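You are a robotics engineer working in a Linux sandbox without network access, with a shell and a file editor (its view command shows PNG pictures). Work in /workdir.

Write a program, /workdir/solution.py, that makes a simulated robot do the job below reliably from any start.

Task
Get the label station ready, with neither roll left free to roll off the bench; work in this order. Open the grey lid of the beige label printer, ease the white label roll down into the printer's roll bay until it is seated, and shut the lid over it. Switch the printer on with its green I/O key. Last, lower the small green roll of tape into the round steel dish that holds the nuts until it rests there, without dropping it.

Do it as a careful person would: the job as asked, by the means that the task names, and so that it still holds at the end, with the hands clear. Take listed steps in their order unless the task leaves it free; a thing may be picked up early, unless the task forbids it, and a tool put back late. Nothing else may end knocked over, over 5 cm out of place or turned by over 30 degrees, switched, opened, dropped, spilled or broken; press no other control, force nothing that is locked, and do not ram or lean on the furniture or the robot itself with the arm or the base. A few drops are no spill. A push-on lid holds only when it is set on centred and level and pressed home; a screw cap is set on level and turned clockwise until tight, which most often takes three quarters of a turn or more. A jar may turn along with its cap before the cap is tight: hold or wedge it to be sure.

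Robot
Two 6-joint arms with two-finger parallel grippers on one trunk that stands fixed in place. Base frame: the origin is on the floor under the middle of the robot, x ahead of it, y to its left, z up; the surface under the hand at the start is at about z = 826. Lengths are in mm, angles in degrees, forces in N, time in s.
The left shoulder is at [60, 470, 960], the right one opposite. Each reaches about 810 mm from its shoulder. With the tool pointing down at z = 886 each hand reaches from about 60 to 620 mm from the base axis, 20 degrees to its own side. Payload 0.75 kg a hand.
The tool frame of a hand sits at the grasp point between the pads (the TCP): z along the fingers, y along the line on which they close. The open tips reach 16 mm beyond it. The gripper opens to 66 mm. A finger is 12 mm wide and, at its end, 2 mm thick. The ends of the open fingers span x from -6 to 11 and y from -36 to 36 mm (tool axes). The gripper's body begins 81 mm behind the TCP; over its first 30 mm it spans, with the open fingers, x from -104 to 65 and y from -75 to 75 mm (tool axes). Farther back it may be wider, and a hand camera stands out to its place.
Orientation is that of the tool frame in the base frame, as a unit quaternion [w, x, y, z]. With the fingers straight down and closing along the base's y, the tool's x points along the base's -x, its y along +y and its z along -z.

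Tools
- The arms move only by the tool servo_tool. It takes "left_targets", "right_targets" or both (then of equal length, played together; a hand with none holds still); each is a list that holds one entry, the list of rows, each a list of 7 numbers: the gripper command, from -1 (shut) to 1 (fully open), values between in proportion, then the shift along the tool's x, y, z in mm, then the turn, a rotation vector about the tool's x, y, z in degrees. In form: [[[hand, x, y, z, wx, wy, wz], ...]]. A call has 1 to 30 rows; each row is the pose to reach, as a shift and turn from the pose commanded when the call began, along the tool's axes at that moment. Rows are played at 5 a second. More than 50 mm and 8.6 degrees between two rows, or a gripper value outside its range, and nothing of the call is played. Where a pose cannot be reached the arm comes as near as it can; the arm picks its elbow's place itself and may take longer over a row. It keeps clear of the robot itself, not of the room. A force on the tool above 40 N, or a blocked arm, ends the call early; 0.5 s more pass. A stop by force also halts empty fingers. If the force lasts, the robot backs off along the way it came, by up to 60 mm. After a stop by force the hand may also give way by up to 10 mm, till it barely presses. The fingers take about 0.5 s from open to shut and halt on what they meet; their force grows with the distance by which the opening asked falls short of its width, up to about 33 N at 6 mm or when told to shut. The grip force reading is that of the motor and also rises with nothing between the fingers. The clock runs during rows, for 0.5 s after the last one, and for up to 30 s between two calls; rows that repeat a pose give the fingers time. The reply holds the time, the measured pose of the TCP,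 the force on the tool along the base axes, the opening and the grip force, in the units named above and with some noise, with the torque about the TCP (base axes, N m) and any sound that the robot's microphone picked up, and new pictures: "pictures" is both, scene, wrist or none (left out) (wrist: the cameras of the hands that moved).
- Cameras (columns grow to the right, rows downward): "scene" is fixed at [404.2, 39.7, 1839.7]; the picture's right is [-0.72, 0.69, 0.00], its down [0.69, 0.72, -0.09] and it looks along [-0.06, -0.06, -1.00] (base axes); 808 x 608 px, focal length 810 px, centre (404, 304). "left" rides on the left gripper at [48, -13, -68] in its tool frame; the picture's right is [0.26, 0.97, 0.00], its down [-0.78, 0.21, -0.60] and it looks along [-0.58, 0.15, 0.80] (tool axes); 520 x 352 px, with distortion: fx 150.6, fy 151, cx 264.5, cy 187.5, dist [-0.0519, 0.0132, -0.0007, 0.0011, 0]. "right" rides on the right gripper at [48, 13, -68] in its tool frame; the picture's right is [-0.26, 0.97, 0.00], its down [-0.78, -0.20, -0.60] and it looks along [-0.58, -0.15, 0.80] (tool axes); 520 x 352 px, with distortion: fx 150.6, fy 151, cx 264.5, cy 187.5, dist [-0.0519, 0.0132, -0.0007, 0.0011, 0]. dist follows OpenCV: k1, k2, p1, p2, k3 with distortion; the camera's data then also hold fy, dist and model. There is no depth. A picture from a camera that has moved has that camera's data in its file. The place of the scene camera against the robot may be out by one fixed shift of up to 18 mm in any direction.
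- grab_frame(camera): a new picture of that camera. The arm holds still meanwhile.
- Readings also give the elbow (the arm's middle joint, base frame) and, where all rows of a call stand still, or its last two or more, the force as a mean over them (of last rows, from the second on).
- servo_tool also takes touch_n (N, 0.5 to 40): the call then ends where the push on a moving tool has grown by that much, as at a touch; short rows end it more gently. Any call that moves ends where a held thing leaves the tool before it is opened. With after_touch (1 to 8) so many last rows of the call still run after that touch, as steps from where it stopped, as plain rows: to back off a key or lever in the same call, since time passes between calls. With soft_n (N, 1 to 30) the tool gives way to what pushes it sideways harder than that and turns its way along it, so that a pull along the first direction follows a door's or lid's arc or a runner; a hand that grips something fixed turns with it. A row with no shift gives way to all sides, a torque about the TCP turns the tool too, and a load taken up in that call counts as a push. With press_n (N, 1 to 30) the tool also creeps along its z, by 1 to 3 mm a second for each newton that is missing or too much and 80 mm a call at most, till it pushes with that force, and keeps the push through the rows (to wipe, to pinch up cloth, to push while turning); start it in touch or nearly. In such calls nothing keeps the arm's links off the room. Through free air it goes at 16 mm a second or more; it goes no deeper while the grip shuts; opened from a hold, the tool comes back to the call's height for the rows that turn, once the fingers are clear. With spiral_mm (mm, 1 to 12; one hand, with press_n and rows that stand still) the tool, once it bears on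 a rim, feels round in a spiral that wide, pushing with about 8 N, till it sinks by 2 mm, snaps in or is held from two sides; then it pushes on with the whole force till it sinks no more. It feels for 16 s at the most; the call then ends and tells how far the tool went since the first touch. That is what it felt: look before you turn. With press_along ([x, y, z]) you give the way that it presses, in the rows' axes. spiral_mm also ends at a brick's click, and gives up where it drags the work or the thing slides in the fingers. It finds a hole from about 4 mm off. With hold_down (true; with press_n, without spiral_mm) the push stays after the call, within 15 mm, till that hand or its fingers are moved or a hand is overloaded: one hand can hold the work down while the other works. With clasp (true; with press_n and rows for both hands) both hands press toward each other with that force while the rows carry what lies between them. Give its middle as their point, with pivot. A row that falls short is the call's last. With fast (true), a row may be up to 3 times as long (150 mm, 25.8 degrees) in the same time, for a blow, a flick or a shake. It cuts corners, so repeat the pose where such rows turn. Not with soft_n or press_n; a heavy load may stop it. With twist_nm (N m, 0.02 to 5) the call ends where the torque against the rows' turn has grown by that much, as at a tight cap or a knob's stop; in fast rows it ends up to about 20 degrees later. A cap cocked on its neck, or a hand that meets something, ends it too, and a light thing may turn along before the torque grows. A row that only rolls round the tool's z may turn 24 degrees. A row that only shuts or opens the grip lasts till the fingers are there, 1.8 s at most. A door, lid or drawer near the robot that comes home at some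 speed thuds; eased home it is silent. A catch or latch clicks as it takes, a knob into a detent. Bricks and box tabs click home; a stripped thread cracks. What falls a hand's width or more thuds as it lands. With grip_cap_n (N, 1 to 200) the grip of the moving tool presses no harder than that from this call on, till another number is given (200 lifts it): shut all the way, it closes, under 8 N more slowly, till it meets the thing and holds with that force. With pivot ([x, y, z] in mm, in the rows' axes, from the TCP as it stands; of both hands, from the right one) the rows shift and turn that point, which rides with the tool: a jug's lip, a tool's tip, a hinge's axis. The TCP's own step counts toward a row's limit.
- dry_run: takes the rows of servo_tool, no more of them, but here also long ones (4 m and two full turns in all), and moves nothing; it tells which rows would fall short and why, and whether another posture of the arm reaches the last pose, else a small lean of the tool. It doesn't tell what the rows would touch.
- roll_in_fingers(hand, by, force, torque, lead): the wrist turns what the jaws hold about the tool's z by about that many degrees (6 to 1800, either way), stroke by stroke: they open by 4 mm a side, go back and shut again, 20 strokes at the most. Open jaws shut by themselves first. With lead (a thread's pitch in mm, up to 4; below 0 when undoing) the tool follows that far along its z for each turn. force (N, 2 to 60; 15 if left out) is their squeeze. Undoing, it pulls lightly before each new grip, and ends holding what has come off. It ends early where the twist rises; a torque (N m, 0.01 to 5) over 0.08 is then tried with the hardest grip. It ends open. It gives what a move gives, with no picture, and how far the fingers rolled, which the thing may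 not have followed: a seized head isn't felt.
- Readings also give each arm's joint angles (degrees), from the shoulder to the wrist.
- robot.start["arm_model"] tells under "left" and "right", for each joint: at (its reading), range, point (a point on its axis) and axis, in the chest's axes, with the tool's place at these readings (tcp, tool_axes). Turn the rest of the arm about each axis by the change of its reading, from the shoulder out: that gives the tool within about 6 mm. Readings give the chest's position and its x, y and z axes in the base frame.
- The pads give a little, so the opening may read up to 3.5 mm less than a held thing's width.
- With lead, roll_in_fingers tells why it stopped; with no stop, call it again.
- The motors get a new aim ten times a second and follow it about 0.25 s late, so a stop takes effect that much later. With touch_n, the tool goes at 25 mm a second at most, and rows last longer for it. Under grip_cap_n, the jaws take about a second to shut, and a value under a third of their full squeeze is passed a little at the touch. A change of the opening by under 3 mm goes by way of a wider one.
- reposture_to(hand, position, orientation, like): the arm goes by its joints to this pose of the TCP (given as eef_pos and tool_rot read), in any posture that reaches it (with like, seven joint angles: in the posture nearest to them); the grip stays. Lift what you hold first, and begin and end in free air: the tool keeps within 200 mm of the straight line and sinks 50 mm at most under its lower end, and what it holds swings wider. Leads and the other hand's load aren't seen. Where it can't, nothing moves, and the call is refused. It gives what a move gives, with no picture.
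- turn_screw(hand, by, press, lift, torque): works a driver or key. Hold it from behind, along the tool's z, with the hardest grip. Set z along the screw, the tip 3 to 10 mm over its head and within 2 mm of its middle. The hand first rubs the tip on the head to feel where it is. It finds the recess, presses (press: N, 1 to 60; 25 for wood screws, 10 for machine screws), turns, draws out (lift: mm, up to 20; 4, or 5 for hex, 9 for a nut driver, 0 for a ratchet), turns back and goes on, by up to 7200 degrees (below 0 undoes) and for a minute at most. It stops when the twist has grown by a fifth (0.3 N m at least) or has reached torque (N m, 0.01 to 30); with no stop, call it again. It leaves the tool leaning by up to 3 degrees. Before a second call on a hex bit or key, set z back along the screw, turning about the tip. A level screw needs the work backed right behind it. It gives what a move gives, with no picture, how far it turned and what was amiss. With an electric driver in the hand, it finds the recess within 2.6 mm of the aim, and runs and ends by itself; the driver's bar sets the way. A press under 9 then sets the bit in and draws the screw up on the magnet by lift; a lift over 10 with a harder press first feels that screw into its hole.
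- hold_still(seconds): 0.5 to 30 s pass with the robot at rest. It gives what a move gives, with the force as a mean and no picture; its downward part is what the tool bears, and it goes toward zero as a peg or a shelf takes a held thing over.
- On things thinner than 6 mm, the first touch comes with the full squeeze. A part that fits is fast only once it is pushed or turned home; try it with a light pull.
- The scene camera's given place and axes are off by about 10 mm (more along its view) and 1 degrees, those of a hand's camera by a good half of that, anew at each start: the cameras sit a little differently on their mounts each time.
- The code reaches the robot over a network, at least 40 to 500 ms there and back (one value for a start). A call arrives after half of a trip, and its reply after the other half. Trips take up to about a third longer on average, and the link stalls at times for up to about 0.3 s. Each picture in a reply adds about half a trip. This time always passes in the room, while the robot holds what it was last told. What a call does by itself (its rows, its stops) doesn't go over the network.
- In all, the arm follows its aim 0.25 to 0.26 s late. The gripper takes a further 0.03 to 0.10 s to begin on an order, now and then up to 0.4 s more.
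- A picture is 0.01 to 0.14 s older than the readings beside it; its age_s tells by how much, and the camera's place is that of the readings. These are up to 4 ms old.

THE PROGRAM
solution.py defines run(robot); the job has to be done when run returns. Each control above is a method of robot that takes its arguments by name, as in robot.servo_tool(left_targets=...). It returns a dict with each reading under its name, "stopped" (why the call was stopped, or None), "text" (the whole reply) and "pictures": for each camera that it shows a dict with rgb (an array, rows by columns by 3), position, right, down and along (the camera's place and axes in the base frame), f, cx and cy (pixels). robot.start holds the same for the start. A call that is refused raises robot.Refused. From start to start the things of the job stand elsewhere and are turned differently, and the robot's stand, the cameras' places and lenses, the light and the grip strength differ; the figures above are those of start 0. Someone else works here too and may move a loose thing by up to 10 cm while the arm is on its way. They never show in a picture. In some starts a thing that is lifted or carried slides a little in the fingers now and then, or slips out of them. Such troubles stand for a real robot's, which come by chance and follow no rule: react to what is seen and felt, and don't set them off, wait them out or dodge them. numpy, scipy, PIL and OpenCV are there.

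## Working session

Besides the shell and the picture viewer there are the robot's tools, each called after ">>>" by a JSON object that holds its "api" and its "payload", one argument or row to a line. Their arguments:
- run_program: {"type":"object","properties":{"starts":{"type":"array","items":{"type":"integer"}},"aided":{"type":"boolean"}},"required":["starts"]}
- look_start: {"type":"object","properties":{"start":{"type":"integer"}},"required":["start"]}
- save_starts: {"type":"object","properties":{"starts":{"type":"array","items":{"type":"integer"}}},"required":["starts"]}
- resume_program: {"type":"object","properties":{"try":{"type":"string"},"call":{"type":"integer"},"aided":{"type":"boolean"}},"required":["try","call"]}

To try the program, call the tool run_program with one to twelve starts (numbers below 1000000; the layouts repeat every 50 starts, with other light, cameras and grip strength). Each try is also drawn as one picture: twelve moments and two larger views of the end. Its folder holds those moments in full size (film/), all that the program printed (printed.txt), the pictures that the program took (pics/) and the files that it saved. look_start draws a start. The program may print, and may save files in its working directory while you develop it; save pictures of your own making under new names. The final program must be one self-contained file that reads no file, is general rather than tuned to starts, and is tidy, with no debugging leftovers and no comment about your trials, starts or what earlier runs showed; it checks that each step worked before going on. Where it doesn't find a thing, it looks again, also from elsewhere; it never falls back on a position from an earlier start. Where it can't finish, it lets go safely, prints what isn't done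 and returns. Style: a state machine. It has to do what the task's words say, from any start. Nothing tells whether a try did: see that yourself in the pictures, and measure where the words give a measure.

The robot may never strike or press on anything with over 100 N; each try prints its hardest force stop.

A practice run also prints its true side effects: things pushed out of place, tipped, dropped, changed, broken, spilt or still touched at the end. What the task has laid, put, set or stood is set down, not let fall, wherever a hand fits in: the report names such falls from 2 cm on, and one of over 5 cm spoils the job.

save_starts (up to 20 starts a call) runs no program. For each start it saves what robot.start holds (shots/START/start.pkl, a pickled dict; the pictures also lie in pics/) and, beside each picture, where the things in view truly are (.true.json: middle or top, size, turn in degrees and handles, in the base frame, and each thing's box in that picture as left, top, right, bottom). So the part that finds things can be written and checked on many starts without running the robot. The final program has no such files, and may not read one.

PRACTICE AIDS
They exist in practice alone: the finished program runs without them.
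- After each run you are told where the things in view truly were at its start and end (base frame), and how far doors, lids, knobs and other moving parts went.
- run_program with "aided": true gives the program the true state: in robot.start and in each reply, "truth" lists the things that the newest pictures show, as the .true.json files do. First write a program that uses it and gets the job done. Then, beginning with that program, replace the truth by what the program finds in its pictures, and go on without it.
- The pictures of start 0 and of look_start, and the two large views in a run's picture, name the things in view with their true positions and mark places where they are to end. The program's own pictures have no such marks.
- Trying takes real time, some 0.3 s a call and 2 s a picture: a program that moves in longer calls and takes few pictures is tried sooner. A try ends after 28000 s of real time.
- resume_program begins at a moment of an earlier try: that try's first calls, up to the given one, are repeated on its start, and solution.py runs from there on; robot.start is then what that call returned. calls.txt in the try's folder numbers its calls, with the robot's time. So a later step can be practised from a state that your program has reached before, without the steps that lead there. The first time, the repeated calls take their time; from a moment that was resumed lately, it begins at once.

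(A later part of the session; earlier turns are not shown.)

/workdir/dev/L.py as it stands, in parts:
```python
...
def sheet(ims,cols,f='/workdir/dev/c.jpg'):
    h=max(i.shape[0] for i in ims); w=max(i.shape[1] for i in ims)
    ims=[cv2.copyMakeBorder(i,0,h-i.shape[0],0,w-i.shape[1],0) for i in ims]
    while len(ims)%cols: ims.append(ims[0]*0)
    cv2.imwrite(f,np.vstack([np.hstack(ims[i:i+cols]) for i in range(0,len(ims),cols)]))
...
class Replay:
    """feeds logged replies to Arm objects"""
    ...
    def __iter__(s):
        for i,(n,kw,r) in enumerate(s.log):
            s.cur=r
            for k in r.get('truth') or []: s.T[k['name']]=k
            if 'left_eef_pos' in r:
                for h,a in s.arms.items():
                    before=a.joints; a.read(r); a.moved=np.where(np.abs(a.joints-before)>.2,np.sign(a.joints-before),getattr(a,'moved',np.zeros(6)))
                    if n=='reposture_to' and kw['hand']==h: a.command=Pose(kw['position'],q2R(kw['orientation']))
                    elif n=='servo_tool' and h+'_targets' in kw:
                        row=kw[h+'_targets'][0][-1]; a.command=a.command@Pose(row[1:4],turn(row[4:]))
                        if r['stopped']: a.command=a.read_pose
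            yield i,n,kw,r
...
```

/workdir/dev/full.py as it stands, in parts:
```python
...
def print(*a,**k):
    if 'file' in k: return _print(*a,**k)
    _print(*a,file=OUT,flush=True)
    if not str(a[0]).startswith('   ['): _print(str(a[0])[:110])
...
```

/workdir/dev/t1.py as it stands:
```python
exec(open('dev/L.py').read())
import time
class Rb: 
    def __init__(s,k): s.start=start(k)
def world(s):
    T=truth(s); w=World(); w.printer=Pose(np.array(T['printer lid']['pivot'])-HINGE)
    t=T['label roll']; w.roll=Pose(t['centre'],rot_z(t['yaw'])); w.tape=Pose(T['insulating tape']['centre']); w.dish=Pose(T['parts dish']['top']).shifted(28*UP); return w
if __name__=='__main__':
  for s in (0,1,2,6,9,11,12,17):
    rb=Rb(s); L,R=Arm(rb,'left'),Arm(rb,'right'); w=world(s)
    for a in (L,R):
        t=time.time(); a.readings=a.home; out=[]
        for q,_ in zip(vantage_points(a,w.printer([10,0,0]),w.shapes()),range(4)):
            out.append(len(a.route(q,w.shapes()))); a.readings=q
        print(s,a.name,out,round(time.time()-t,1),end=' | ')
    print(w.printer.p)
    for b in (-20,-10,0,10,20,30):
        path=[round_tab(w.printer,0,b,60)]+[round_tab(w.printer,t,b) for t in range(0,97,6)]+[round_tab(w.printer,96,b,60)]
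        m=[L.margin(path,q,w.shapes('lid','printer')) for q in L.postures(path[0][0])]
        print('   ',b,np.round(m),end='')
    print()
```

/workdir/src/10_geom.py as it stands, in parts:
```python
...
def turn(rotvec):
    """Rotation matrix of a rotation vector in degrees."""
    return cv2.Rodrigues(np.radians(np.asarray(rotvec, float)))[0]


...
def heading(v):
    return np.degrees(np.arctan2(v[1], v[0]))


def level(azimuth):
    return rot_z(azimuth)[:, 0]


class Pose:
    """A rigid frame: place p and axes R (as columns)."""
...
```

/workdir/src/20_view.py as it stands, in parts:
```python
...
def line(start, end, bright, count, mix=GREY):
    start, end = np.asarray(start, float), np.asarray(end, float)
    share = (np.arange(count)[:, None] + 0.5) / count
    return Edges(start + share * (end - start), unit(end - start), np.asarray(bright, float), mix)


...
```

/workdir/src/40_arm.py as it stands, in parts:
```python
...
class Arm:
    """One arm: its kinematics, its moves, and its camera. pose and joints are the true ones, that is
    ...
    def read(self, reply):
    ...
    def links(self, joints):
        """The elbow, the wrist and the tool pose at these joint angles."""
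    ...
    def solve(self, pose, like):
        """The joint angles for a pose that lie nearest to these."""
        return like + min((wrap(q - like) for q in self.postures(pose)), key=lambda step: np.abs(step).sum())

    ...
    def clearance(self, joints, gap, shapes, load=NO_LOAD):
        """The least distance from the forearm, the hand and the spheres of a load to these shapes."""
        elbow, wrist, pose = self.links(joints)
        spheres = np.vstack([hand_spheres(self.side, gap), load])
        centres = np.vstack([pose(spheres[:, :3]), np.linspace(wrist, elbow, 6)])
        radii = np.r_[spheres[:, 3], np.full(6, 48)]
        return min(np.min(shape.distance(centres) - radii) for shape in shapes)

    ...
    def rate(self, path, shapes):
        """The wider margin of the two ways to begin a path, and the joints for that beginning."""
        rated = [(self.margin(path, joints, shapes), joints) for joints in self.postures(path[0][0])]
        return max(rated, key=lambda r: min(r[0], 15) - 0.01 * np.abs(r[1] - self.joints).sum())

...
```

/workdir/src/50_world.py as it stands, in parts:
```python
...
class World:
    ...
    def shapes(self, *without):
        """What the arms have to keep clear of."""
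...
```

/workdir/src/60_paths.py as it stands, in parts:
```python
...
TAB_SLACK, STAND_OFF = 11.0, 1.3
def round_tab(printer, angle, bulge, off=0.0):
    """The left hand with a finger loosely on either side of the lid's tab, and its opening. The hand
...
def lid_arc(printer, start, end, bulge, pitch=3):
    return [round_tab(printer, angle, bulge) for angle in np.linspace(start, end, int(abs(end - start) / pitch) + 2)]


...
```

```bash
cd /workdir; cat > dev/t16.py <<'E'
exec(open('dev/L.py').read())
run,h,a0,a1=sys.argv[1],sys.argv[2],int(sys.argv[3]),int(sys.argv[4])
R=Replay(run); A=R.arms[h]; prev=None; pc=None
for i,n,kw,r in R:
    if n=='grab_frame' or not (h+'_targets' in kw or kw.get('hand')==h): continue
    c=A.solve(A.command,A.readings)
    if a0<=i<=a1:
        print(i,n[:5],len(kw.get(h+'_targets',[[0]])[0]),'S' if r['stopped'] else ' ','p',A.read_pose.p.round(1),'q',A.readings[:3].round(1),'dq',(A.readings-prev)[:3],'dc',(c-pc)[:3],'lag',(A.readings-c),'dz',round(A.read_pose.p[2]-A.command.p[2],1),'F',np.array(r[h+'_force']),A.gap)
    prev=A.readings; pc=c
E
python3 dev/t16.py 019_start10 left 48 84; python3 dev/t16.py 019_start14 left 77 92;python3 dev/t16.py 019_start14 left 120 136
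```

```text
48 servo 1   p [ 240.4  526.5 1156.9] q [-14.3 -29.3  98.7] dq [-0.7   0.09 -0.08] dc [-0. -0.  0.] lag [-0.27 -0.3   0.78  0.15 -0.19  0.02] dz -2.9 F [ -7.   -1.  -10.7] 65.4
49 repos 1   p [249.6 -48.4 990.9] q [89.4 30.2 88. ] dq [103.7   59.48 -10.76] dc [103.54  59.   -10.79] lag [-0.11  0.18  0.81  0.39  0.23 -0.22] dz -7.0 F [-1.1 16.1  0.3] 65.4
50 servo 1   p [249.  -47.5 987.4] q [89.4 30.3 88.6] dq [0.06 0.09 0.62] dc [ 0. -0.  1.] lag [-0.05  0.28  0.43  0.04  0.06  0.38] dz -4.9 F [-1.3 -3.4  4.5] 65.4
52 servo 3   p [261.2 -50.1 965.2] q [87.9 32.7 89.1] dq [-1.55  2.4   0.48] dc [-1.76  2.64  0.53] lag [0.16 0.03 0.37 0.29 0.17 0.08] dz -2.9 F [-1.4 -3.3  5.7] 65.4
54 servo 4 S p [263.6 -51.2 956. ] q [87.6 33.8 88.8] dq [-0.31  1.11 -0.27] dc [-0.15  1.14  0.11] lag [0. 0. 0. 0. 0. 0.] dz 0.0 F [  0.7 -10.6  -3.3] 65.4
56 servo 2   p [279.9 -61.4 941.8] q [85.7 36.9 87. ] dq [-1.92  3.1  -1.85] dc [-2.14  4.54 -2.24] lag [ 0.22 -1.44  0.4   0.55  0.16 -1.07] dz 10.4 F [-1.1 15.7  3.5] 65.4
57 servo 3   p [279.6 -60.  932.4] q [85.7 37.7 87.5] dq [0.04 0.85 0.55] dc [-0.09  0.77  1.  ] lag [ 0.35 -1.35 -0.05 -0.1   0.23 -0.09] dz 13.8 F [-0.4 -2.9  5.3] 65.4
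58 servo 3   p [279.9 -59.  930.9] q [85.7 37.8 87.5] dq [-0.04  0.06  0.03] dc [0.   0.   0.08] lag [ 0.32 -1.29 -0.1  -0.18  0.27  0.11] dz 13.7 F [-0.8 -4.1  2.9] 65.4
59 servo 10   p [316.1 -67.8 923.9] q [81.5 40.6 83.8] dq [-4.18  2.76 -3.78] dc [-4.13  3.19 -4.99] lag [ 0.27 -1.73  1.11  0.09 -0.03 -0.  ] dz 10.6 F [-4.2 16.6  5.2] 65.4
60 servo 12   p [329.8 -70.7 946.7] q [80.  39.3 81.4] dq [-1.43 -1.3  -2.33] dc [-1.46 -4.11 -1.95] lag [ 0.31  1.08  0.73 -0.04  0.29 -0.03] dz -14.9 F [-0.4 -0.4 -8.9] 28.6
61 servo 2   p [329.9 -71.2 947.6] q [80.  39.3 81.1] dq [-0.   -0.   -0.37] dc [0. 0. 0.] lag [ 0.3   1.08  0.36  0.49  0.3  -0.69] dz -14.0 F [-1.2  0.5 -7.7] 0.2
62 servo 30   p [259.4 -48.4 986. ] q [88.1 30.3 89.3] dq [ 8.09 -8.92  8.25] dc [ 8.42 -8.54  8.03] lag [-0.03  0.7   0.58 -0.62 -0.4   0.66] dz -8.6 F [  1.9 -18.8  -5.8] 65.8
63 servo 4   p [ 246.9  -42.8 1002.4] q [89.7 28.1 89.4] dq [ 1.58 -2.2   0.05] dc [ 1.41 -2.39  0.15] lag [ 0.14  0.89  0.48 -0.04  0.09 -0.05] dz -10.5 F [ 1.4 -6.9 -6.2] 65.8
66 repos 1   p [ 240.7  526.2 1154.9] q [-13.6 -29.2  99.1] dq [-103.34  -57.33    9.72] dc [-103.73  -57.41   10.15] lag [ 0.53  0.97  0.06 -0.44 -0.28  0.42] dz -3.4 F [11.3  2.5  7.1] 65.8
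68 servo 1   p [ 239.9  526.7 1154.6] q [-13.8 -29.3  99.2] dq [-0.18 -0.06  0.1 ] dc [-0. -0.  0.] lag [ 0.35  0.91  0.16 -0.47 -0.22  0.35] dz -3.7 F [7.  1.3 4.6] 65.8
69 repos 1   p [262.5 -57.8 981.7] q [87.6 32.  86.3] dq [101.44  61.21 -12.88] dc [101.89  62.09 -13.6 ] lag [-0.11  0.03  0.88  0.74  0.07 -0.43] dz -7.3 F [-1.3 16.7  1.7] 65.8
70 servo 1 S p [262.6 -59.1 990.8] q [87.7 31.4 85.9] dq [ 0.05 -0.56 -0.38] dc [-0.06 -0.53  0.5 ] lag [0. 0. 0. 0. 0. 0.] dz 0.0 F [0.6 5.5 0.8] 65.8
72 servo 3   p [276.  -63.2 966.4] q [86.1 34.4 85.9] dq [-1.62  2.96 -0.01] dc [-1.72  3.4   0.26] lag [ 0.1  -0.44 -0.27  0.08  0.19 -0.  ] dz 5.8 F [-1.3  4.2  4.3] 65.8
74 servo 4 S p [280.9 -66.7 950.2] q [85.4 36.4 85.4] dq [-0.63  2.05 -0.53] dc [-0.53  1.61 -0.8 ] lag [0. 0. 0. 0. 0. 0.] dz 0.0 F [ 1.8 -1.3 -3.7] 65.8
76 servo 2   p [292.6 -72.  935.4] q [84.1 39.1 84.2] dq [-1.28  2.69 -1.21] dc [-1.71  4.04 -1.18] lag [ 0.43 -1.35 -0.03  0.47  0.53 -0.48] dz 13.1 F [-3.4 15.9  3.7] 65.8
77 servo 3   p [295.  -72.2 933.5] q [83.9 39.4 83.9] dq [-0.27  0.3  -0.24] dc [-0.15 -0.    0.73] lag [ 0.32 -1.05 -0.99  0.46  0.33 -0.46] dz 15.3 F [-0.9 -0.7  5.7] 65.8
78 servo 3   p [294.8 -70.9 930.9] q [83.9 39.4 84.3] dq [-0.    0.04  0.36] dc [-0.02 -0.    0.44] lag [ 0.33 -1.01 -1.07  0.48  0.28 -0.25] dz 15.1 F [-0.2 -1.7  4.4] 65.8
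79 servo 10   p [329.2 -81.5 924.6] q [80.1 42.6 79.6] dq [-3.81  3.16 -4.74] dc [-3.97  3.52 -5.89] lag [ 0.49 -1.37  0.07  0.53  0.13  0.09] dz 12.6 F [-5.  17.5  4.6] 65.7
80 servo 12   p [344.3 -84.1 948.4] q [78.5 41.4 76.7] dq [-1.53 -1.2  -2.81] dc [-1.4  -3.97 -2.24] lag [ 0.36  1.39 -0.5   0.88  0.34 -0.77] dz -13.3 F [-0.2  0.6 -8.3] 27.8
81 servo 2   p [344.  -84.3 948.9] q [78.6 41.4 76.7] dq [ 0.04 -0.03 -0.02] dc [0. 0. 0.] lag [ 0.4   1.36 -0.52  0.88  0.36 -0.57] dz -12.8 F [ 1.1 -7.2 -6.4] 0.0
82 servo 30   p [275.2 -61.6 982.4] q [86.2 32.6 86.2] dq [ 7.6  -8.8   9.48] dc [ 7.93 -8.51  9.47] lag [ 0.06  1.07 -0.51 -0.39 -0.07  0.3 ] dz -6.2 F [  2.6 -18.8  -6.1] 65.9
83 servo 5   p [ 259.8  -55.  1002.8] q [88.  29.7 86.6] dq [ 1.85 -2.9   0.39] dc [ 1.71 -3.1   0.49] lag [ 0.21  1.26 -0.61  0.27  0.25 -0.4 ] dz -8.6 F [ 1.7 -8.7 -6.8] 65.9
77 servo 1   p [ 249.9  516.8 1154.8] q [-14.5 -28.4  98.5] dq [-0.28  0.29 -0.46] dc [ 0. -0.  0.] lag [ 0.09 -0.03  0.52 -0.15 -0.21  0.06] dz -2.5 F [0.5 0.2 0.2] 66.0
78 repos 1   p [ 228.5 -106.9  972.3] q [88.8 32.5 85.3] dq [103.29  60.88 -13.27] dc [103.49  60.56 -13.59] lag [-0.11  0.29  0.84  0.33  0.29  0.03] dz -8.9 F [-1.4 16.7  2.7] 66.0
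79 servo 1   p [ 228.1 -108.4  973.3] q [88.8 32.5 85.1] dq [-0.02  0.01 -0.18] dc [-0.  -2.1  0. ] lag [-0.12  2.41  0.67  0.19  0.    0.02] dz -29.3 F [-1.3 -4.4 -5.7] 66.0
81 servo 3 S p [ 228.3 -109.5  975.1] q [88.8 32.5 84.8] dq [-0.01  0.03 -0.26] dc [-0.13  2.44  0.41] lag [0. 0. 0. 0. 0. 0.] dz 0.0 F [ 0.3  7.  -0.6] 66.0
83 servo 7 S p [ 251.4 -130.1  931.4] q [86.1 40.3 80. ] dq [-2.66  7.8  -4.79] dc [-2.66  7.8  -4.79] lag [0. 0. 0. 0. 0. 0.] dz 0.0 F [  3.1 -12.7  -2. ] 66.0
85 servo 2   p [ 254.6 -131.1  926.8] q [85.9 41.3 79.5] dq [-0.2   1.01 -0.52] dc [-0.59  2.53 -1.2 ] lag [ 0.39 -1.53  0.68  0.57  0.   -0.72] dz 10.7 F [-1.8 18.6  4.2] 66.0
86 servo 3   p [ 256.3 -129.2  918.6] q [85.7 41.9 79.9] dq [-0.18  0.61  0.39] dc [-0.15  0.69  1.  ] lag [ 0.36 -1.61  0.06  0.2   0.47 -0.12] dz 17.0 F [-1.   1.9  4. ] 66.0
87 servo 3   p [ 256.7 -130.6  920.2] q [85.7 42.  79.5] dq [-0.03  0.08 -0.43] dc [-0.06 -0.   -0.93] lag [ 0.39 -1.52  0.56  0.3   0.46 -0.43] dz 12.7 F [-2.1 16.4  3.4] 66.0
88 servo 10   p [ 287.8 -148.8  909.7] q [82.5 46.9 71.8] dq [-3.26  4.91 -7.67] dc [-3.29  5.07 -8.06] lag [ 0.42 -1.69  0.95  0.3   0.44 -0.36] dz 12.5 F [-3.9 20.5  4.2] 66.0
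89 servo 12   p [ 299.8 -156.9  923.4] q [81.3 47.4 67.9] dq [-1.19  0.48 -3.91] dc [-1.14  0.21 -3.57] lag [ 0.37 -1.41  0.6   0.35  0.36 -0.58] dz 11.6 F [-4.5 11.8  3.4] 28.4
90 servo 2   p [ 300.6 -156.5  923.3] q [81.2 47.4 67.9] dq [-0.09 -0.04  0.05] dc [0. 0. 0.] lag [ 0.28 -1.44  0.65  0.41  0.3  -0.86] dz 11.5 F [-4.9 17.7  1.9] 0.0
91 servo 30   p [ 233.  -114.6  975.1] q [88.4 33.7 83.3] dq [  7.22 -13.66  15.32] dc [  7.34 -16.    16.04] lag [ 0.16  0.9  -0.07 -0.25  0.29  0.1 ] dz -7.9 F [  2.2 -20.2  -6.3] 65.9
92 servo 3   p [ 225.6 -109.6  988.6] q [89.2 31.6 84. ] dq [ 0.86 -2.1   0.79] dc [ 0.89 -2.16  0.9 ] lag [ 0.13  0.95 -0.18 -0.13  0.26 -0.08] dz -7.9 F [  1.9 -19.5  -5. ] 65.9
120 servo 1   p [ 246.9  516.8 1152.6] q [-14.8 -28.6  99.1] dq [-0.4  -0.35  0.22] dc [ 0.  0. -0.] lag [ 0.03  0.6   0.21 -0.11  0.14  0.04] dz -3.1 F [1.8 1.1 0.9] 65.9
121 repos 1   p [ 235.4 -102.1  964.3] q [88.1 32.7 85.8] dq [102.83  61.37 -13.25] dc [103.07  61.73 -13.68] lag [-0.2   0.23  0.63  1.04  0.18 -0.63] dz -8.7 F [-0.6 17.1  2.8] 65.9
122 servo 1 S p [ 234.9 -104.5  965.9] q [88.1 32.9 85.6] dq [ 0.03  0.13 -0.21] dc [-0.17  0.36  0.42] lag [0. 0. 0. 0. 0. 0.] dz 0.0 F [0.6 1.7 1.3] 65.9
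124 servo 2 S p [ 235.7 -105.9  965.3] q [88.  33.2 85.4] dq [-0.09  0.28 -0.28] dc [-0.09  0.28 -0.28] lag [0. 0. 0. 0. 0. 0.] dz 0.0 F [ 1.2 -9.4 -0.7] 65.9
126 servo 6 S p [ 236.2 -106.6  963.2] q [88.  33.5 85.2] dq [-0.03  0.37 -0.19] dc [-0.03  0.37 -0.19] lag [0. 0. 0. 0. 0. 0.] dz 0.0 F [ 1.1 -8.  -0.3] 65.9
128 servo 4   p [ 262.5 -125.6  913.5] q [85.1 42.1 80.2] dq [-2.9   8.57 -4.94] dc [-3.32  9.59 -5.32] lag [ 0.42 -1.02  0.38  0.98  0.27 -1.49] dz 6.7 F [-3.1 18.2  3.9] 65.9
129 servo 2   p [ 262.3 -125.4  912.3] q [85.1 42.2 80.4] dq [0.02 0.09 0.21] dc [-0.03 -0.    0.71] lag [ 0.47 -0.93 -0.12  0.51  0.28 -0.7 ] dz 10.0 F [-0.3 -5.9  2.9] 65.9
130 servo 2   p [ 262.4 -125.3  911.9] q [85.1 42.2 80.5] dq [-0.01  0.03  0.04] dc [ 0.   -0.    0.03] lag [ 0.45 -0.9  -0.12  0.45  0.27 -0.62] dz 9.8 F [-0.3 -2.2  4.9] 65.9
131 servo 10   p [ 294.1 -143.7  903.8] q [81.8 47.  72.6] dq [-3.29  4.77 -7.86] dc [-3.3   5.04 -8.68] lag [ 0.47 -1.17  0.7   0.65  0.37 -0.66] dz 7.6 F [-4.4 19.8  3.9] 65.9
132 servo 11 S p [ 304.5 -150.3  914.5] q [80.7 47.2 69.5] dq [-1.11  0.26 -3.05] dc [-0.64 -0.92 -2.35] lag [0. 0. 0. 0. 0. 0.] dz 0.0 F [-0.4  1.1  1.1] 28.6
133 servo 2   p [ 308.6 -150.7  915.6] q [80.3 47.4 69.4] dq [-0.37  0.2  -0.11] dc [-0.5   1.09 -1.17] lag [ 0.13 -0.89  1.07 -0.44 -0.57  0.67] dz 3.3 F [-3.8 21.7  2.8] 28.7
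134 servo 2   p [ 309.6 -151.   915.8] q [80.3 47.7 68.8] dq [ 0.01  0.31 -0.63] dc [0. 0. 0.] lag [ 0.14 -0.59  0.44  0.06 -0.12  0.29] dz 3.5 F [-3.5 19.4  2.8] 28.4
135 servo 5   p [ 310.9 -148.9  939.5] q [80.2 45.1 68.7] dq [-0.18 -2.6  -0.13] dc [-0.19 -5.46 -0.65] lag [ 0.15  2.27  0.96 -0.11 -0.39  0.66] dz -32.7 F [  1.8  -1.8 -12.4] 28.4
```

```bash
cd /workdir; cat > dev/t17.py <<'E'
exec(open('dev/L.py').read())
import re
C=Counter()
for f in sorted(glob.glob('runs/*/log.pkl')):
    try: L=pickle.load(open(f,'rb'))
    except Exception as e: continue
    for x in L:
        if len(x)!=3: continue
        r=x[2]
        if isinstance(r,dict) and r.get('stopped'): C[re.sub(r'[0-9.]+','N',r['stopped'])[:330]]+=1
for k,v in C.most_common(): print(v,k)
L=pickle.load(open('runs/019_start10/log.pkl','rb')); print(L[54][2]['text'])
E
python3 dev/t17.py
```

```text
27 stopped in row N (left hand): the force on the tool changed by as much as was asked; the commanded pose now lies on the row's line, as far along as the tool got
4 stopped (left hand): the force on the tool passed its limit at N N (the readings are from after the stop); the commanded pose is now the measured one
3 stopped in row N (right hand): the force on the tool changed by as much as was asked; the commanded pose now lies on the row's line, as far along as the tool got
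2 stopped in row N (left hand): the held thing left the tool; the commanded pose is now the measured one
1 stopped in row N (left hand): the force on the tool passed its limit at N N (the readings are from after the stop); the commanded pose is now the measured one
1 stopped in row N (right hand): the force on the tool passed its limit at N N (the readings are from after the stop); the commanded pose is now the measured one
t: 110.6
left_eef_pos: [263.6, -51.2, 956.0]
left_tool_rot: [0.477, 0.638, 0.489, 0.355]
left_force: [0.7, -10.6, -3.3]
left_ft_torque: [-0.06, 0.02, -0.24]
left_finger_gap: 65.4
left_finger_force: 0.0
left_joint angles: [87.6, 33.8, 0.0, 88.7, -84.6, 65.8, 29.4]
left_elbow: [70.8, 252.2, 1174.7]
right_eef_pos: [249.7, -515.1, 1159.9]
right_tool_rot: [0.027, 0.021, 0.999, 0.006]
right_force: [0.5, 0.7, 2.7]
right_ft_torque: [0.1, 0.28, 0.03]
right_finger_gap: 66.1
right_finger_force: 0.1
right_joint angles: [-14.7, -29.2, 0.0, 98.0, 1.4, 108.4, -11.8]
right_elbow: [-31.2, -445.7, 1250.9]
left joints allow a turn about the tool's z of: [200.0, -140.0]
chest position: [-0.1, -0.1, 959.9]
chest axes: [[1.0, 0.0, 0.0], [0.0, 1.0, 0.0], [0.0, 0.0, 1.0]]
stopped in row 2 (left hand): the force on the tool changed by as much as was asked; the commanded pose now lies on the row's line, as far along as the tool got
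```

```bash
cd /workdir; for f in runs/018_*/diag.txt; do echo $f; grep -E "work.*gap 2[6-9]|pinch" $f | cut -c1-150 | sed 's/tape \[.*//'; done
```

```text
runs/018_start1/diag.txt
  pinch right az 86 dip 20 [ 38.4  -5.9 151.6 -64.5 -50.2 -57.3]
  work [60] miss [-0.  -0.8  0.9 -0.1 -0.4 -0. ] gap 28.6 lid 91.2 roll [ -65. -202.  -27.] yaw -95.0 tilt 21 
  pinch left az -46 dip 20 [  86.8   13.3  124.2 -115.7   42.9   49.7]
  work [87] miss [-0.6  0.8 -4.9  0.5  0.3  0. ] gap 29.1 lid 91.2 roll [ -22. -211.  -29.] yaw -45.0 tilt 18 
  work [119] miss [ 0.7  0.6  3.1 -0.1 -0.3  0.2] gap 29.5 lid -0.0 roll [ 92.  -2. -27.] yaw -90.0 tilt 4 
  work [120] miss [-0.1  0.9  4.5 -0.5 -0.4  0.1] gap 28.8 lid -0.0 roll [ 92.  -2. -27.] yaw -90.0 tilt 4 
  work [151] miss [ 0.   2.  -1.3 -0.1  0.3  0. ] gap 26.6 lid -0.0 roll [ 92.  -2. -27.] yaw -90.0 tilt 4 
runs/018_start12/diag.txt
  pinch left az -60 dip 20 [ 65.8  15.8 120.2  12.5 -26.4 -99.2]
  work [55] miss [ 0.4  1.5  0.5  0.1 -0.   0.1] gap 28.2 lid 91.0 roll [ -48. -256.  -33.] yaw 116.0 tilt 9 
  work [86] miss [-0.8  0.6  1.7 -0.1 -0.2 -0.2] gap 28.8 lid -0.0 roll [ 95.  -6. -27.] yaw 91.0 tilt 4 
  work [87] miss [ 0.1  1.5  2.8 -0.1 -0.9  0.1] gap 29.3 lid -0.0 roll [ 95.  -6. -27.] yaw 91.0 tilt 4 
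  work [121] miss [ 1.4 -2.2 -0.5 -0.1 -0.  -0.5] gap 26.5 lid -0.0 roll [ 95.  -6. -27.] yaw 91.0 tilt 4 
runs/018_start2/diag.txt
  pinch right az 100 dip 20 [ 28.9  16.4 119.1  88.8  62.5 138.2]
  pinch right az 101 dip 25 [ 20.1  14.7 117.6  76.6  66.8 142.5]
  work [78] miss [ 0.  -1.7 -2.1 -0.6  0.  -0. ] gap 29.6 lid 92.0 roll [  -6. -165.  -27.] yaw 99.0 tilt 21 
  pinch right az 119 dip 25 [ 20.6  20.2 108.7  65.4  80.6 141.4]
  work [97] miss [ 0.2 -0.2  0.5 -0.2 -0.3  0.1] gap 29.1 lid 92.0 roll [ -56. -180.  -26.] yaw 118.0 tilt 26 
  pinch left az -46 dip 20 [  79.3   22.1  109.4 -117.5   35.2   45. ]
  work [116] miss [-0.4 -0.1 -2.9  0.3  0.1 -0.1] gap 29.6 lid 92.0 roll [ -14. -223.  -29.] yaw 134.0 tilt 18 
  work [153] miss [ 1.3 -1.3  3.5 -0.3 -0.3  0.2] gap 29.0 lid -0.0 roll [ 98.  -2. -27.] yaw 90.0 tilt 4 
  work [154] miss [ 0.8 -1.1  4.1 -0.5 -0.2  0.2] gap 29.2 lid -0.0 roll [ 98.  -2. -27.] yaw 90.0 tilt 4 
  work [192] miss [-1.1  0.7 -0.8 -0.1 -0.   0. ] gap 27.3 lid -0.0 roll [ 98.  -2. -27.] yaw 90.0 tilt 4 
runs/018_start3/diag.txt
  pinch right az 118 dip 20 [ 19.5  21.2 111.   69.6  82.6 137.7]
  work [62] miss [ 0.9 -0.1 -0.6 -0.4 -0.5 -0.1] gap 29.3 lid 92.8 roll [ -66. -171.  -30.] yaw -63.0 tilt 16 
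  pinch left az -46 dip 20 [  79.2   21.8  110.  -117.5   35.5   45.3]
  work [87] miss [-1.5  1.  -2.9  0.3  0.3 -0.3] gap 29.6 lid 92.8 roll [ -13. -222.  -33.] yaw -49.0 tilt 12 
  work [124] miss [ 0.9  0.2  3.  -0.3 -0.4  0.2] gap 28.8 lid -0.0 roll [ 97.  -5. -27.] yaw -90.0 tilt 4 
  work [125] miss [ 1.5  0.7  3.6 -0.2 -0.6  0.2] gap 29.1 lid -0.0 roll [ 97.  -5. -27.] yaw -90.0 tilt 4 
  work [161] miss [ 0.4  0.2  0.5 -0.  -0.1  0.1] gap 26.8 lid -0.0 roll [ 97.  -5. -27.] yaw -90.0 tilt 4 
runs/018_start4/diag.txt
  pinch left az -15 dip 20 [ 97.8  36.4  83.4 -75.7  74.2  26.5]
  work [96] miss [ 0.3 -0.2  3.4 -0.2 -0.4  0.1] gap 29.5 lid -0.0 roll [ 96.  -1. -27.] yaw -90.0 tilt 4 
  work [97] miss [ 0.5 -0.7  4.7 -0.5 -0.7  0.1] gap 28.9 lid -0.0 roll [ 96.  -1. -27.] yaw -90.0 tilt 4 
  work [134] miss [ 0.9 -0.6  0.3  0.   0.   0. ] gap 26.0 lid -0.0 roll [ 96.  -1. -27.] yaw -90.0 tilt 4 
runs/018_start5/diag.txt
  pinch right az 111 dip 20 [ 24.4  19.5 113.9  77.6  73.8 139. ]
  work [61] miss [ 1.  -0.  -0.6 -0.3 -0.2 -0.2] gap 28.6 lid 91.9 roll [ -56. -143.  -28.] yaw 109.0 tilt 20 
  pinch left az -47 dip 20 [  80.    11.   128.1 -126.    39.1   55.6]
  work [117] miss [ 0.7 -1.3  3.3 -0.4 -0.3  0.2] gap 29.4 lid -0.0 roll [ 94.  -2. -27.] yaw 90.0 tilt 11 
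  work [118] miss [ 2.  -0.9  5.1 -0.6 -0.5  0.1] gap 28.8 lid -0.0 roll [ 94.  -2. -27.] yaw 90.0 tilt 11 
  work [152] miss [ 1.4 -0.8  1.4 -0.  -0.2 -0.3] gap 26.3 lid -0.0 roll [ 94.  -2. -27.] yaw 90.0 tilt 11 
runs/018_start6/diag.txt
  pinch left az -20 dip 20 [ 89.5  22.8 108.2 -87.2  61.8  36.6]
  work [101] miss [ 1.7 -2.3  4.  -0.3 -0.5  0.1] gap 29.2 lid -0.0 roll [ 94.  -1. -27.] yaw -91.0 tilt 4 
  work [102] miss [ 2.3 -0.8  4.5 -0.4 -0.6 -0.1] gap 29.2 lid -0.0 roll [ 94.  -1. -27.] yaw -91.0 tilt 4 
  work [136] miss [ 1.5 -1.8 -0.2 -0.1 -0.2 -0.3] gap 26.8 lid -0.0 roll [ 94.  -1. -27.] yaw -91.0 tilt 4 
runs/018_start8/diag.txt
  pinch left az -93 dip 20 [ 50.9  20.4 112.3 -71.1 -42.2 -42.3]
  work [91] miss [ 1.7 -0.7  3.2 -0.2 -0.5  0.1] gap 29.3 lid -0.0 roll [ 95.  -1. -27.] yaw 91.0 tilt 4 
  work [92] miss [ 2.  -0.9  4.5 -0.3 -0.5  0. ] gap 29.3 lid -0.0 roll [ 95.  -1. -27.] yaw 91.0 tilt 4 
  work [130] miss [-0.8 -0.2 -0.5  0.2  0.2  0.1] gap 27.0 lid -0.0 roll [ 95.  -1. -27.] yaw 91.0 tilt 4 
```

```bash
cd /workdir; cat > dev/t18.py <<'E'
exec(open('dev/L.py').read())
# lag data: run, arm, call, kind, joint dirs at the end of call, lag, lever arms
import os
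Arm.calibrate=lambda s,p:True
rows=[]
for f in sorted(glob.glob('runs/01[6-9]_*/log.pkl')):
    run=f.split('/')[1]; R=Replay(run); cmd={}; ok={'left':True,'right':True}; last={}; d={h:np.zeros(6) for h in R.arms}
    for i,n,kw,r in R:
        if n=='start': 
            for h,A in R.arms.items(): cmd[h]=A.command; last[h]=A.readings
        for h,A in R.arms.items():
            if not (h+'_targets' in kw or kw.get('hand')==h): continue
            if n=='reposture_to': ok[h]=True; cs=[A.solve(cmd[h],last[h]),A.solve(A.command,A.readings)]
            else:
                cs=[A.solve(cmd[h],last[h])]
                for row in kw[h+'_targets'][0]: cs.append(A.solve(cmd[h]@Pose(row[1:4],turn(row[4:])),cs[-1]))
            if r['stopped']: ok[h]='measured one' in r['stopped']
            cs=np.array(cs); c=A.solve(A.command,A.readings)
            # monotone run length at the end of the call
            run_=np.zeros(6)
            for j in range(6):
                k=len(cs)-1; s=np.sign(cs[-1,j]-cs[-2,j])
                while k>0 and (cs[k,j]-cs[k-1,j])*s>=0: k-=1
                run_[j]=cs[-1,j]-cs[k,j]
            if ok[h] and not r['stopped'] and abs(A.readings[4])>12:
                e,w,p=A.links(A.readings); rad=level(heading(w-A.shoulder))
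                lev=[(x-A.shoulder)@rad for x in (e,w,p.p)]
                rows.append(dict(run=run,h=h,i=i,n=n,run_=run_,dq=A.readings-last[h],speed=cs[-1]-cs[-2],lag=A.readings-c,q=A.readings,lev=lev,gap=A.gap,grip=r[h+'_finger_force'],z=p.p[2]))
            cmd[h]=A.command; last[h]=A.readings
pickle.dump(rows,open('dev/lag.pkl','wb')); print(len(rows))
import matplotlib; matplotlib.use('Agg'); import matplotlib.pyplot as plt
runs=sorted({r['run'] for r in rows if r['run']>'017'})
fig,ax=plt.subplots(4,5,figsize=(20,13))
for a,run in zip(ax.flat,runs):
    for r in rows:
        if r['run']==run and abs(r['run_'][1])>.8 and abs(r['dq'][1])>.5:
            a.plot(r['lev'][0]*.5+r['lev'][1]*.3+r['lev'][2]*.2,r['lag'][1],('^' if r['run_'][1]>0 else 'v') if r['n']!='reposture_to' else ('+' if r['run_'][1]>0 else 'x'),color=('r' if r['h']=='left' else 'b') if r['grip']<8 else ('orange' if r['h']=='left' else 'c'),ms=5)
    a.set_title(run); a.set_ylim(-1.5,3.5); a.set_xlim(-50,400); a.grid()
plt.tight_layout(); plt.savefig('dev/c.png',dpi=75)
E
python3 dev/t18.py
```

```text
2033Traceback (most recent call last):
  File "/workdir/dev/t18.py", line 31, in <module>
    import matplotlib; matplotlib.use('Agg'); import matplotlib.pyplot as plt
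    ^^^^^^^^^^^^^^^^^
ModuleNotFoundError: No module named 'matplotlib'
```

```bash
cd /workdir; sed -i '/^import matplotlib/,$d' dev/t18.py; cat > dev/t19.py <<'E'
exec(open('dev/L.py').read())
rows=pickle.load(open('dev/lag.pkl','rb'))
J=int(sys.argv[1]); lo,hi=(-1.5,3.5) if J==1 else (-1,2)
runs=sorted({r['run'] for r in rows if r['run']>'018'})
ims=[]
for run in runs:
    im=np.full((250,380,3),255,np.uint8)
    Y=lambda v:int(240-(v-lo)/(hi-lo)*230)
    for v in range(-1,4): cv2.line(im,(0,Y(v)),(380,Y(v)),(200,200,200) if v else (0,0,0))
    for r in rows:
        if r['run']==run and abs(r['run_'][J])>.8 and abs(r['dq'][J])>.5:
            x=r['lev'][0]*.5+r['lev'][1]*.3+r['lev'][2]*.2 if J==1 else (r['lev'][1]-r['lev'][0])*.5+(r['lev'][2]-r['lev'][0])*.4
            col=((0,0,255) if r['h']=='left' else (255,0,0)) if r['grip']<8 else ((0,160,255) if r['h']=='left' else (200,200,0))
            m=(cv2.MARKER_TRIANGLE_UP if r['run_'][J]>0 else cv2.MARKER_TRIANGLE_DOWN) if r['n']!='reposture_to' else (cv2.MARKER_CROSS if r['run_'][J]>0 else cv2.MARKER_TILTED_CROSS)
            cv2.drawMarker(im,(int((x+30)*.85),Y(r['lag'][J])),col,m,7)
    cv2.putText(im,run,(5,14),0,.45,(0,0,0)); ims.append(im)
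sheet(ims,4,'dev/c.png')
E
python3 dev/t19.py 1
```

```text
(no output)
```

View /workdir/dev/c.png

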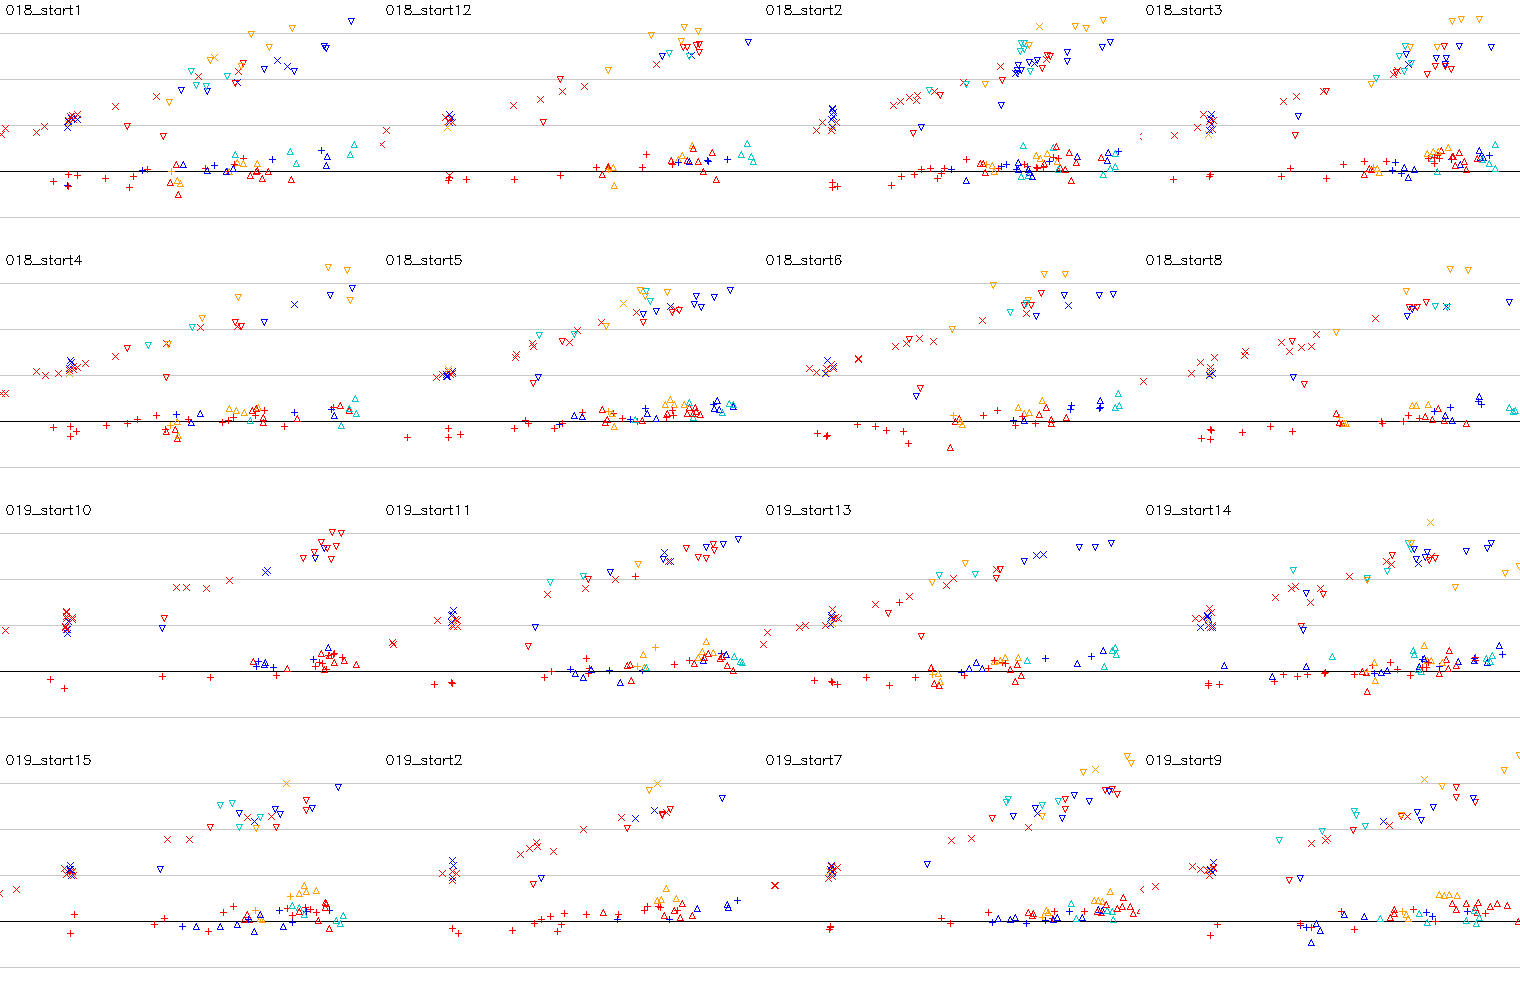

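```bash
cd /workdir; cat > dev/t20.py <<'E'
exec(open('dev/L.py').read())
np.set_printoptions(precision=3)
rows=[r for r in pickle.load(open('dev/lag.pkl','rb')) if r['run']>'017' and r['i']>8]
for J in range(6):
  for s in (1,-1):
    D=[r for r in rows if r['run_'][J]*s>.8 and r['dq'][J]*s>.4]
    def feats(r):
        e,w,p=r['lev']; load=(26<r['gap']<30.5 and r['grip']>15)
        if J==1: return [1,e/100,(w-e)/100,(p-w)/100,load*p/100]
        if J==2: return [1,(w-e)/100,(p-w)/100,load*(p-e)/100]
        if J==0: return [1]
        return [1,load]
    X=np.array([feats(r) for r in D],float); y=np.array([r['lag'][J] for r in D])
    c=least_squares(lambda c:X@c-y,np.zeros(X.shape[1]),loss='soft_l1',f_scale=.1).x; e=y-X@c
    G={}
    for r,x in zip(D,e): G.setdefault((r['run'],r['h']),[]).append(x)
    m=np.array([np.median(v) for v in G.values() if len(v)>4])
    slow=np.array([r['n']!='reposture_to' for r in D])
    print(J,s,len(D),c,'mad',(1.48*np.median(abs(e))).round(3),'p95',np.percentile(abs(e),95).round(2),'between runs',m.std().round(3),'slow-fast',(np.median(e[slow])-np.median(e[~slow])).round(3))
E
python3 dev/t20.py
```

```text
0 1 480 [-0.185] mad 0.113 p95 0.29 between runs 0.04 slow-fast 0.005
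0 -1 561 [0.196] mad 0.124 p95 0.27 between runs 0.037 slow-fast -0.047
1 1 766 [-0.451  0.15   0.121  0.04   0.05 ] mad 0.123 p95 0.31 between runs 0.048 slow-fast -0.025
1 -1 633 [0.709 0.516 0.298 0.112 0.094] mad 0.132 p95 0.26 between runs 0.061 slow-fast 0.001
2 1 680 [-0.263  0.055  0.018  0.039] mad 0.162 p95 0.34 between runs 0.066 slow-fast 0.051
2 -1 669 [0.49  0.126 0.038 0.044] mad 0.165 p95 0.42 between runs 0.077 slow-fast 0.006
3 1 603 [-0.173 -0.483] mad 0.354 p95 1.01 between runs 0.099 slow-fast 0.05
3 -1 496 [ 0.18  -0.416] mad 0.35 p95 0.82 between runs 0.152 slow-fast -0.021
4 1 517 [-0.287 -0.107] mad 0.182 p95 0.42 between runs 0.064 slow-fast 0.029
4 -1 678 [0.333 0.105] mad 0.288 p95 0.49 between runs 0.114 slow-fast -0.149
5 1 548 [-0.222 -0.094] mad 0.304 p95 0.81 between runs 0.109 slow-fast 0.031
5 -1 629 [0.202 0.045] mad 0.335 p95 0.96 between runs 0.1 slow-fast -0.084
```

```bash
cd /workdir; cat > dev/t21.py <<'E'
exec(open('dev/t1.py').read().split("if __name__")[0])
np.set_printoptions(precision=2)
Arm.calibrate=lambda s,p:True
A={h:Arm(Rb(0),h) for h in('left','right')}
rows=[r for r in pickle.load(open('dev/lag.pkl','rb')) if r['run']>'017' and r['i']>8]
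def pts(a,q):
    e,w,p=a.links(q); return np.array([e[2],w[2],p.p[2],p([100,0,0])[2]-p.p[2]])
for r in rows:
    a=A[r['h']]; r['m']=np.array([(pts(a,r['q'])-pts(a,r['q']+.01*ax))/np.radians(.01)/100 for ax in np.eye(6)])
    r['load']=float(26<r['gap']<30.5 and r['grip']>15)
for J in range(1,6):
    D=[r for r in rows if abs(r['run_'][J])>.8 and r['dq'][J]*np.sign(r['run_'][J])>.4]
    s=np.sign([r['run_'][J] for r in D]); M=np.array([np.r_[r['m'][J],r['m'][J][2]*r['load']] for r in D]); y=np.array([r['lag'][J] for r in D])
    def f(c): g=M@c[:5]; return c[5]+g-s*(c[6]+c[7]*np.abs(g))-y
    c=least_squares(lambda c:np.r_[f(c),.01*c],np.r_[np.ones(5)*.1,0,.2,.3],loss='soft_l1',f_scale=.1).x; e=f(c)
    print(J,len(D),c,'mad',(1.48*np.median(abs(e))).round(3),'p95',np.percentile(abs(e),95).round(2))
E
python3 dev/t21.py
```

```text
1 1399 [0.12 0.14 0.07 0.01 0.07 0.12 0.52 0.52] mad 0.129 p95 0.29
2 1349 [ 0.    0.06  0.03 -0.02  0.04  0.11  0.42  0.2 ] mad 0.161 p95 0.38
3 1099 [ 0.    0.    0.2  -0.02  0.21 -0.02  0.16  0.28] mad 0.281 p95 0.86
4 1195 [ 0.    0.    0.11  0.01  0.1   0.01  0.31 -0.  ] mad 0.209 p95 0.43
5 1177 [ 0.    0.    0.   -0.07 -0.    0.02  0.23 -0.44] mad 0.308 p95 0.9
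```

```bash
cd /workdir; cat > dev/t22.py <<'E'
exec(open('dev/t1.py').read().split("if __name__")[0])
Arm.calibrate=lambda s,p:True
L=Arm(Rb(0),'left'); w=world(0); w.roll=w.tape=None
for x in (305,355,405):
  for y in (45,95,145):
    w.printer=Pose([x,y,903]); w.dish=Pose([x+135,y-205,868]); o=[]
    for a in (88,92,96,100,104):
        best=(-99,)
        for b in range(-20,35,4):
            path=[round_tab(w.printer,a,b,STAND_OFF),*lid_arc(w.printer,a,-3,b,8),round_tab(w.printer,0,b,STAND_OFF)]
            m,q=L.rate(path,w.shapes('lid','printer'))
            if m>best[0]: best=(round(m,1),b,q.round(),round(L.clearance(q,50,w.shapes('lid','printer'))))
        o.append(best)
    print(x,y,[b[:2] for b in o],o[1][2:],o[-1][2:])
E
python3 dev/t22.py | sed 's/np.float64//g; s/array//g'
```

```text
305 45 [((6.6), 12), ((5.1), -20), ((4.7), -20), ((1.7), -20), ((-0.7), -20)] (([41.,  9., 88.,  3., 20., -2.]), 24) (([ 34.,  17.,  79.,  31.,  26., -24.]), -1)
305 95 [((7.7), 8), ((3.1), 8), ((1.4), -20), ((1.1), -20), ((-0.7), -20)] (([  30.,    6.,   93., -133.,  -29.,  127.]), 3) (([ 29.,  12.,  87.,  42.,  28., -37.]), -1)
305 145 [((10.1), 8), ((5.4), 4), ((1.5), 0), ((-0.1), 0), ((-0.7), -20)] (([  23.,    1.,   99., -127.,  -31.,  119.]), 5) (([ 22.,   8.,  92.,  50.,  31., -48.]), -1)
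355 45 [((6.9), 12), ((6.1), -20), ((6.1), -20), ((1.7), -20), ((-0.7), -20)] (([ 37.,  17.,  77.,  12.,  23., -12.]), 24) (([ 31.,  26.,  65.,  31.,  32., -25.]), -1)
355 95 [((10.1), 8), ((5.4), 4), ((1.5), 0), ((-0.1), 0), ((-0.7), -20)] (([  27.,   14.,   82., -135.,  -32.,  130.]), 5) (([ 26.,  21.,  74.,  40.,  33., -36.]), -1)
355 145 [((13.4), 4), ((7.9), 0), ((2.8), -4), ((0.2), -4), ((-0.7), -20)] (([  21.,    9.,   88., -129.,  -33.,  122.]), 8) (([ 20.,  17.,  80.,  48.,  36., -46.]), -1)
405 45 [((8.7), 8), ((4.5), 4), ((0.5), 4), ((-0.1), 0), ((-1.1), -20)] (([  29.,   29.,   59., -146.,  -36.,  142.]), 5) (([ 28.,  38.,  45.,  29.,  41., -22.]), -1)
405 95 [((10.2), 4), ((5.7), 0), ((1.5), 0), ((0.2), -4), ((-0.7), -20)] (([  25.,   23.,   69., -139.,  -35.,  134.]), 8) (([ 23.,  31.,  56.,  37.,  40., -32.]), -1)
405 145 [((13.8), 4), ((7.9), 0), ((2.8), -4), ((0.6), -8), ((-0.7), -20)] (([  19.,   19.,   75., -132.,  -38.,  125.]), 8) (([ 18.,  27.,  64.,  45.,  41., -42.]), -1)
```

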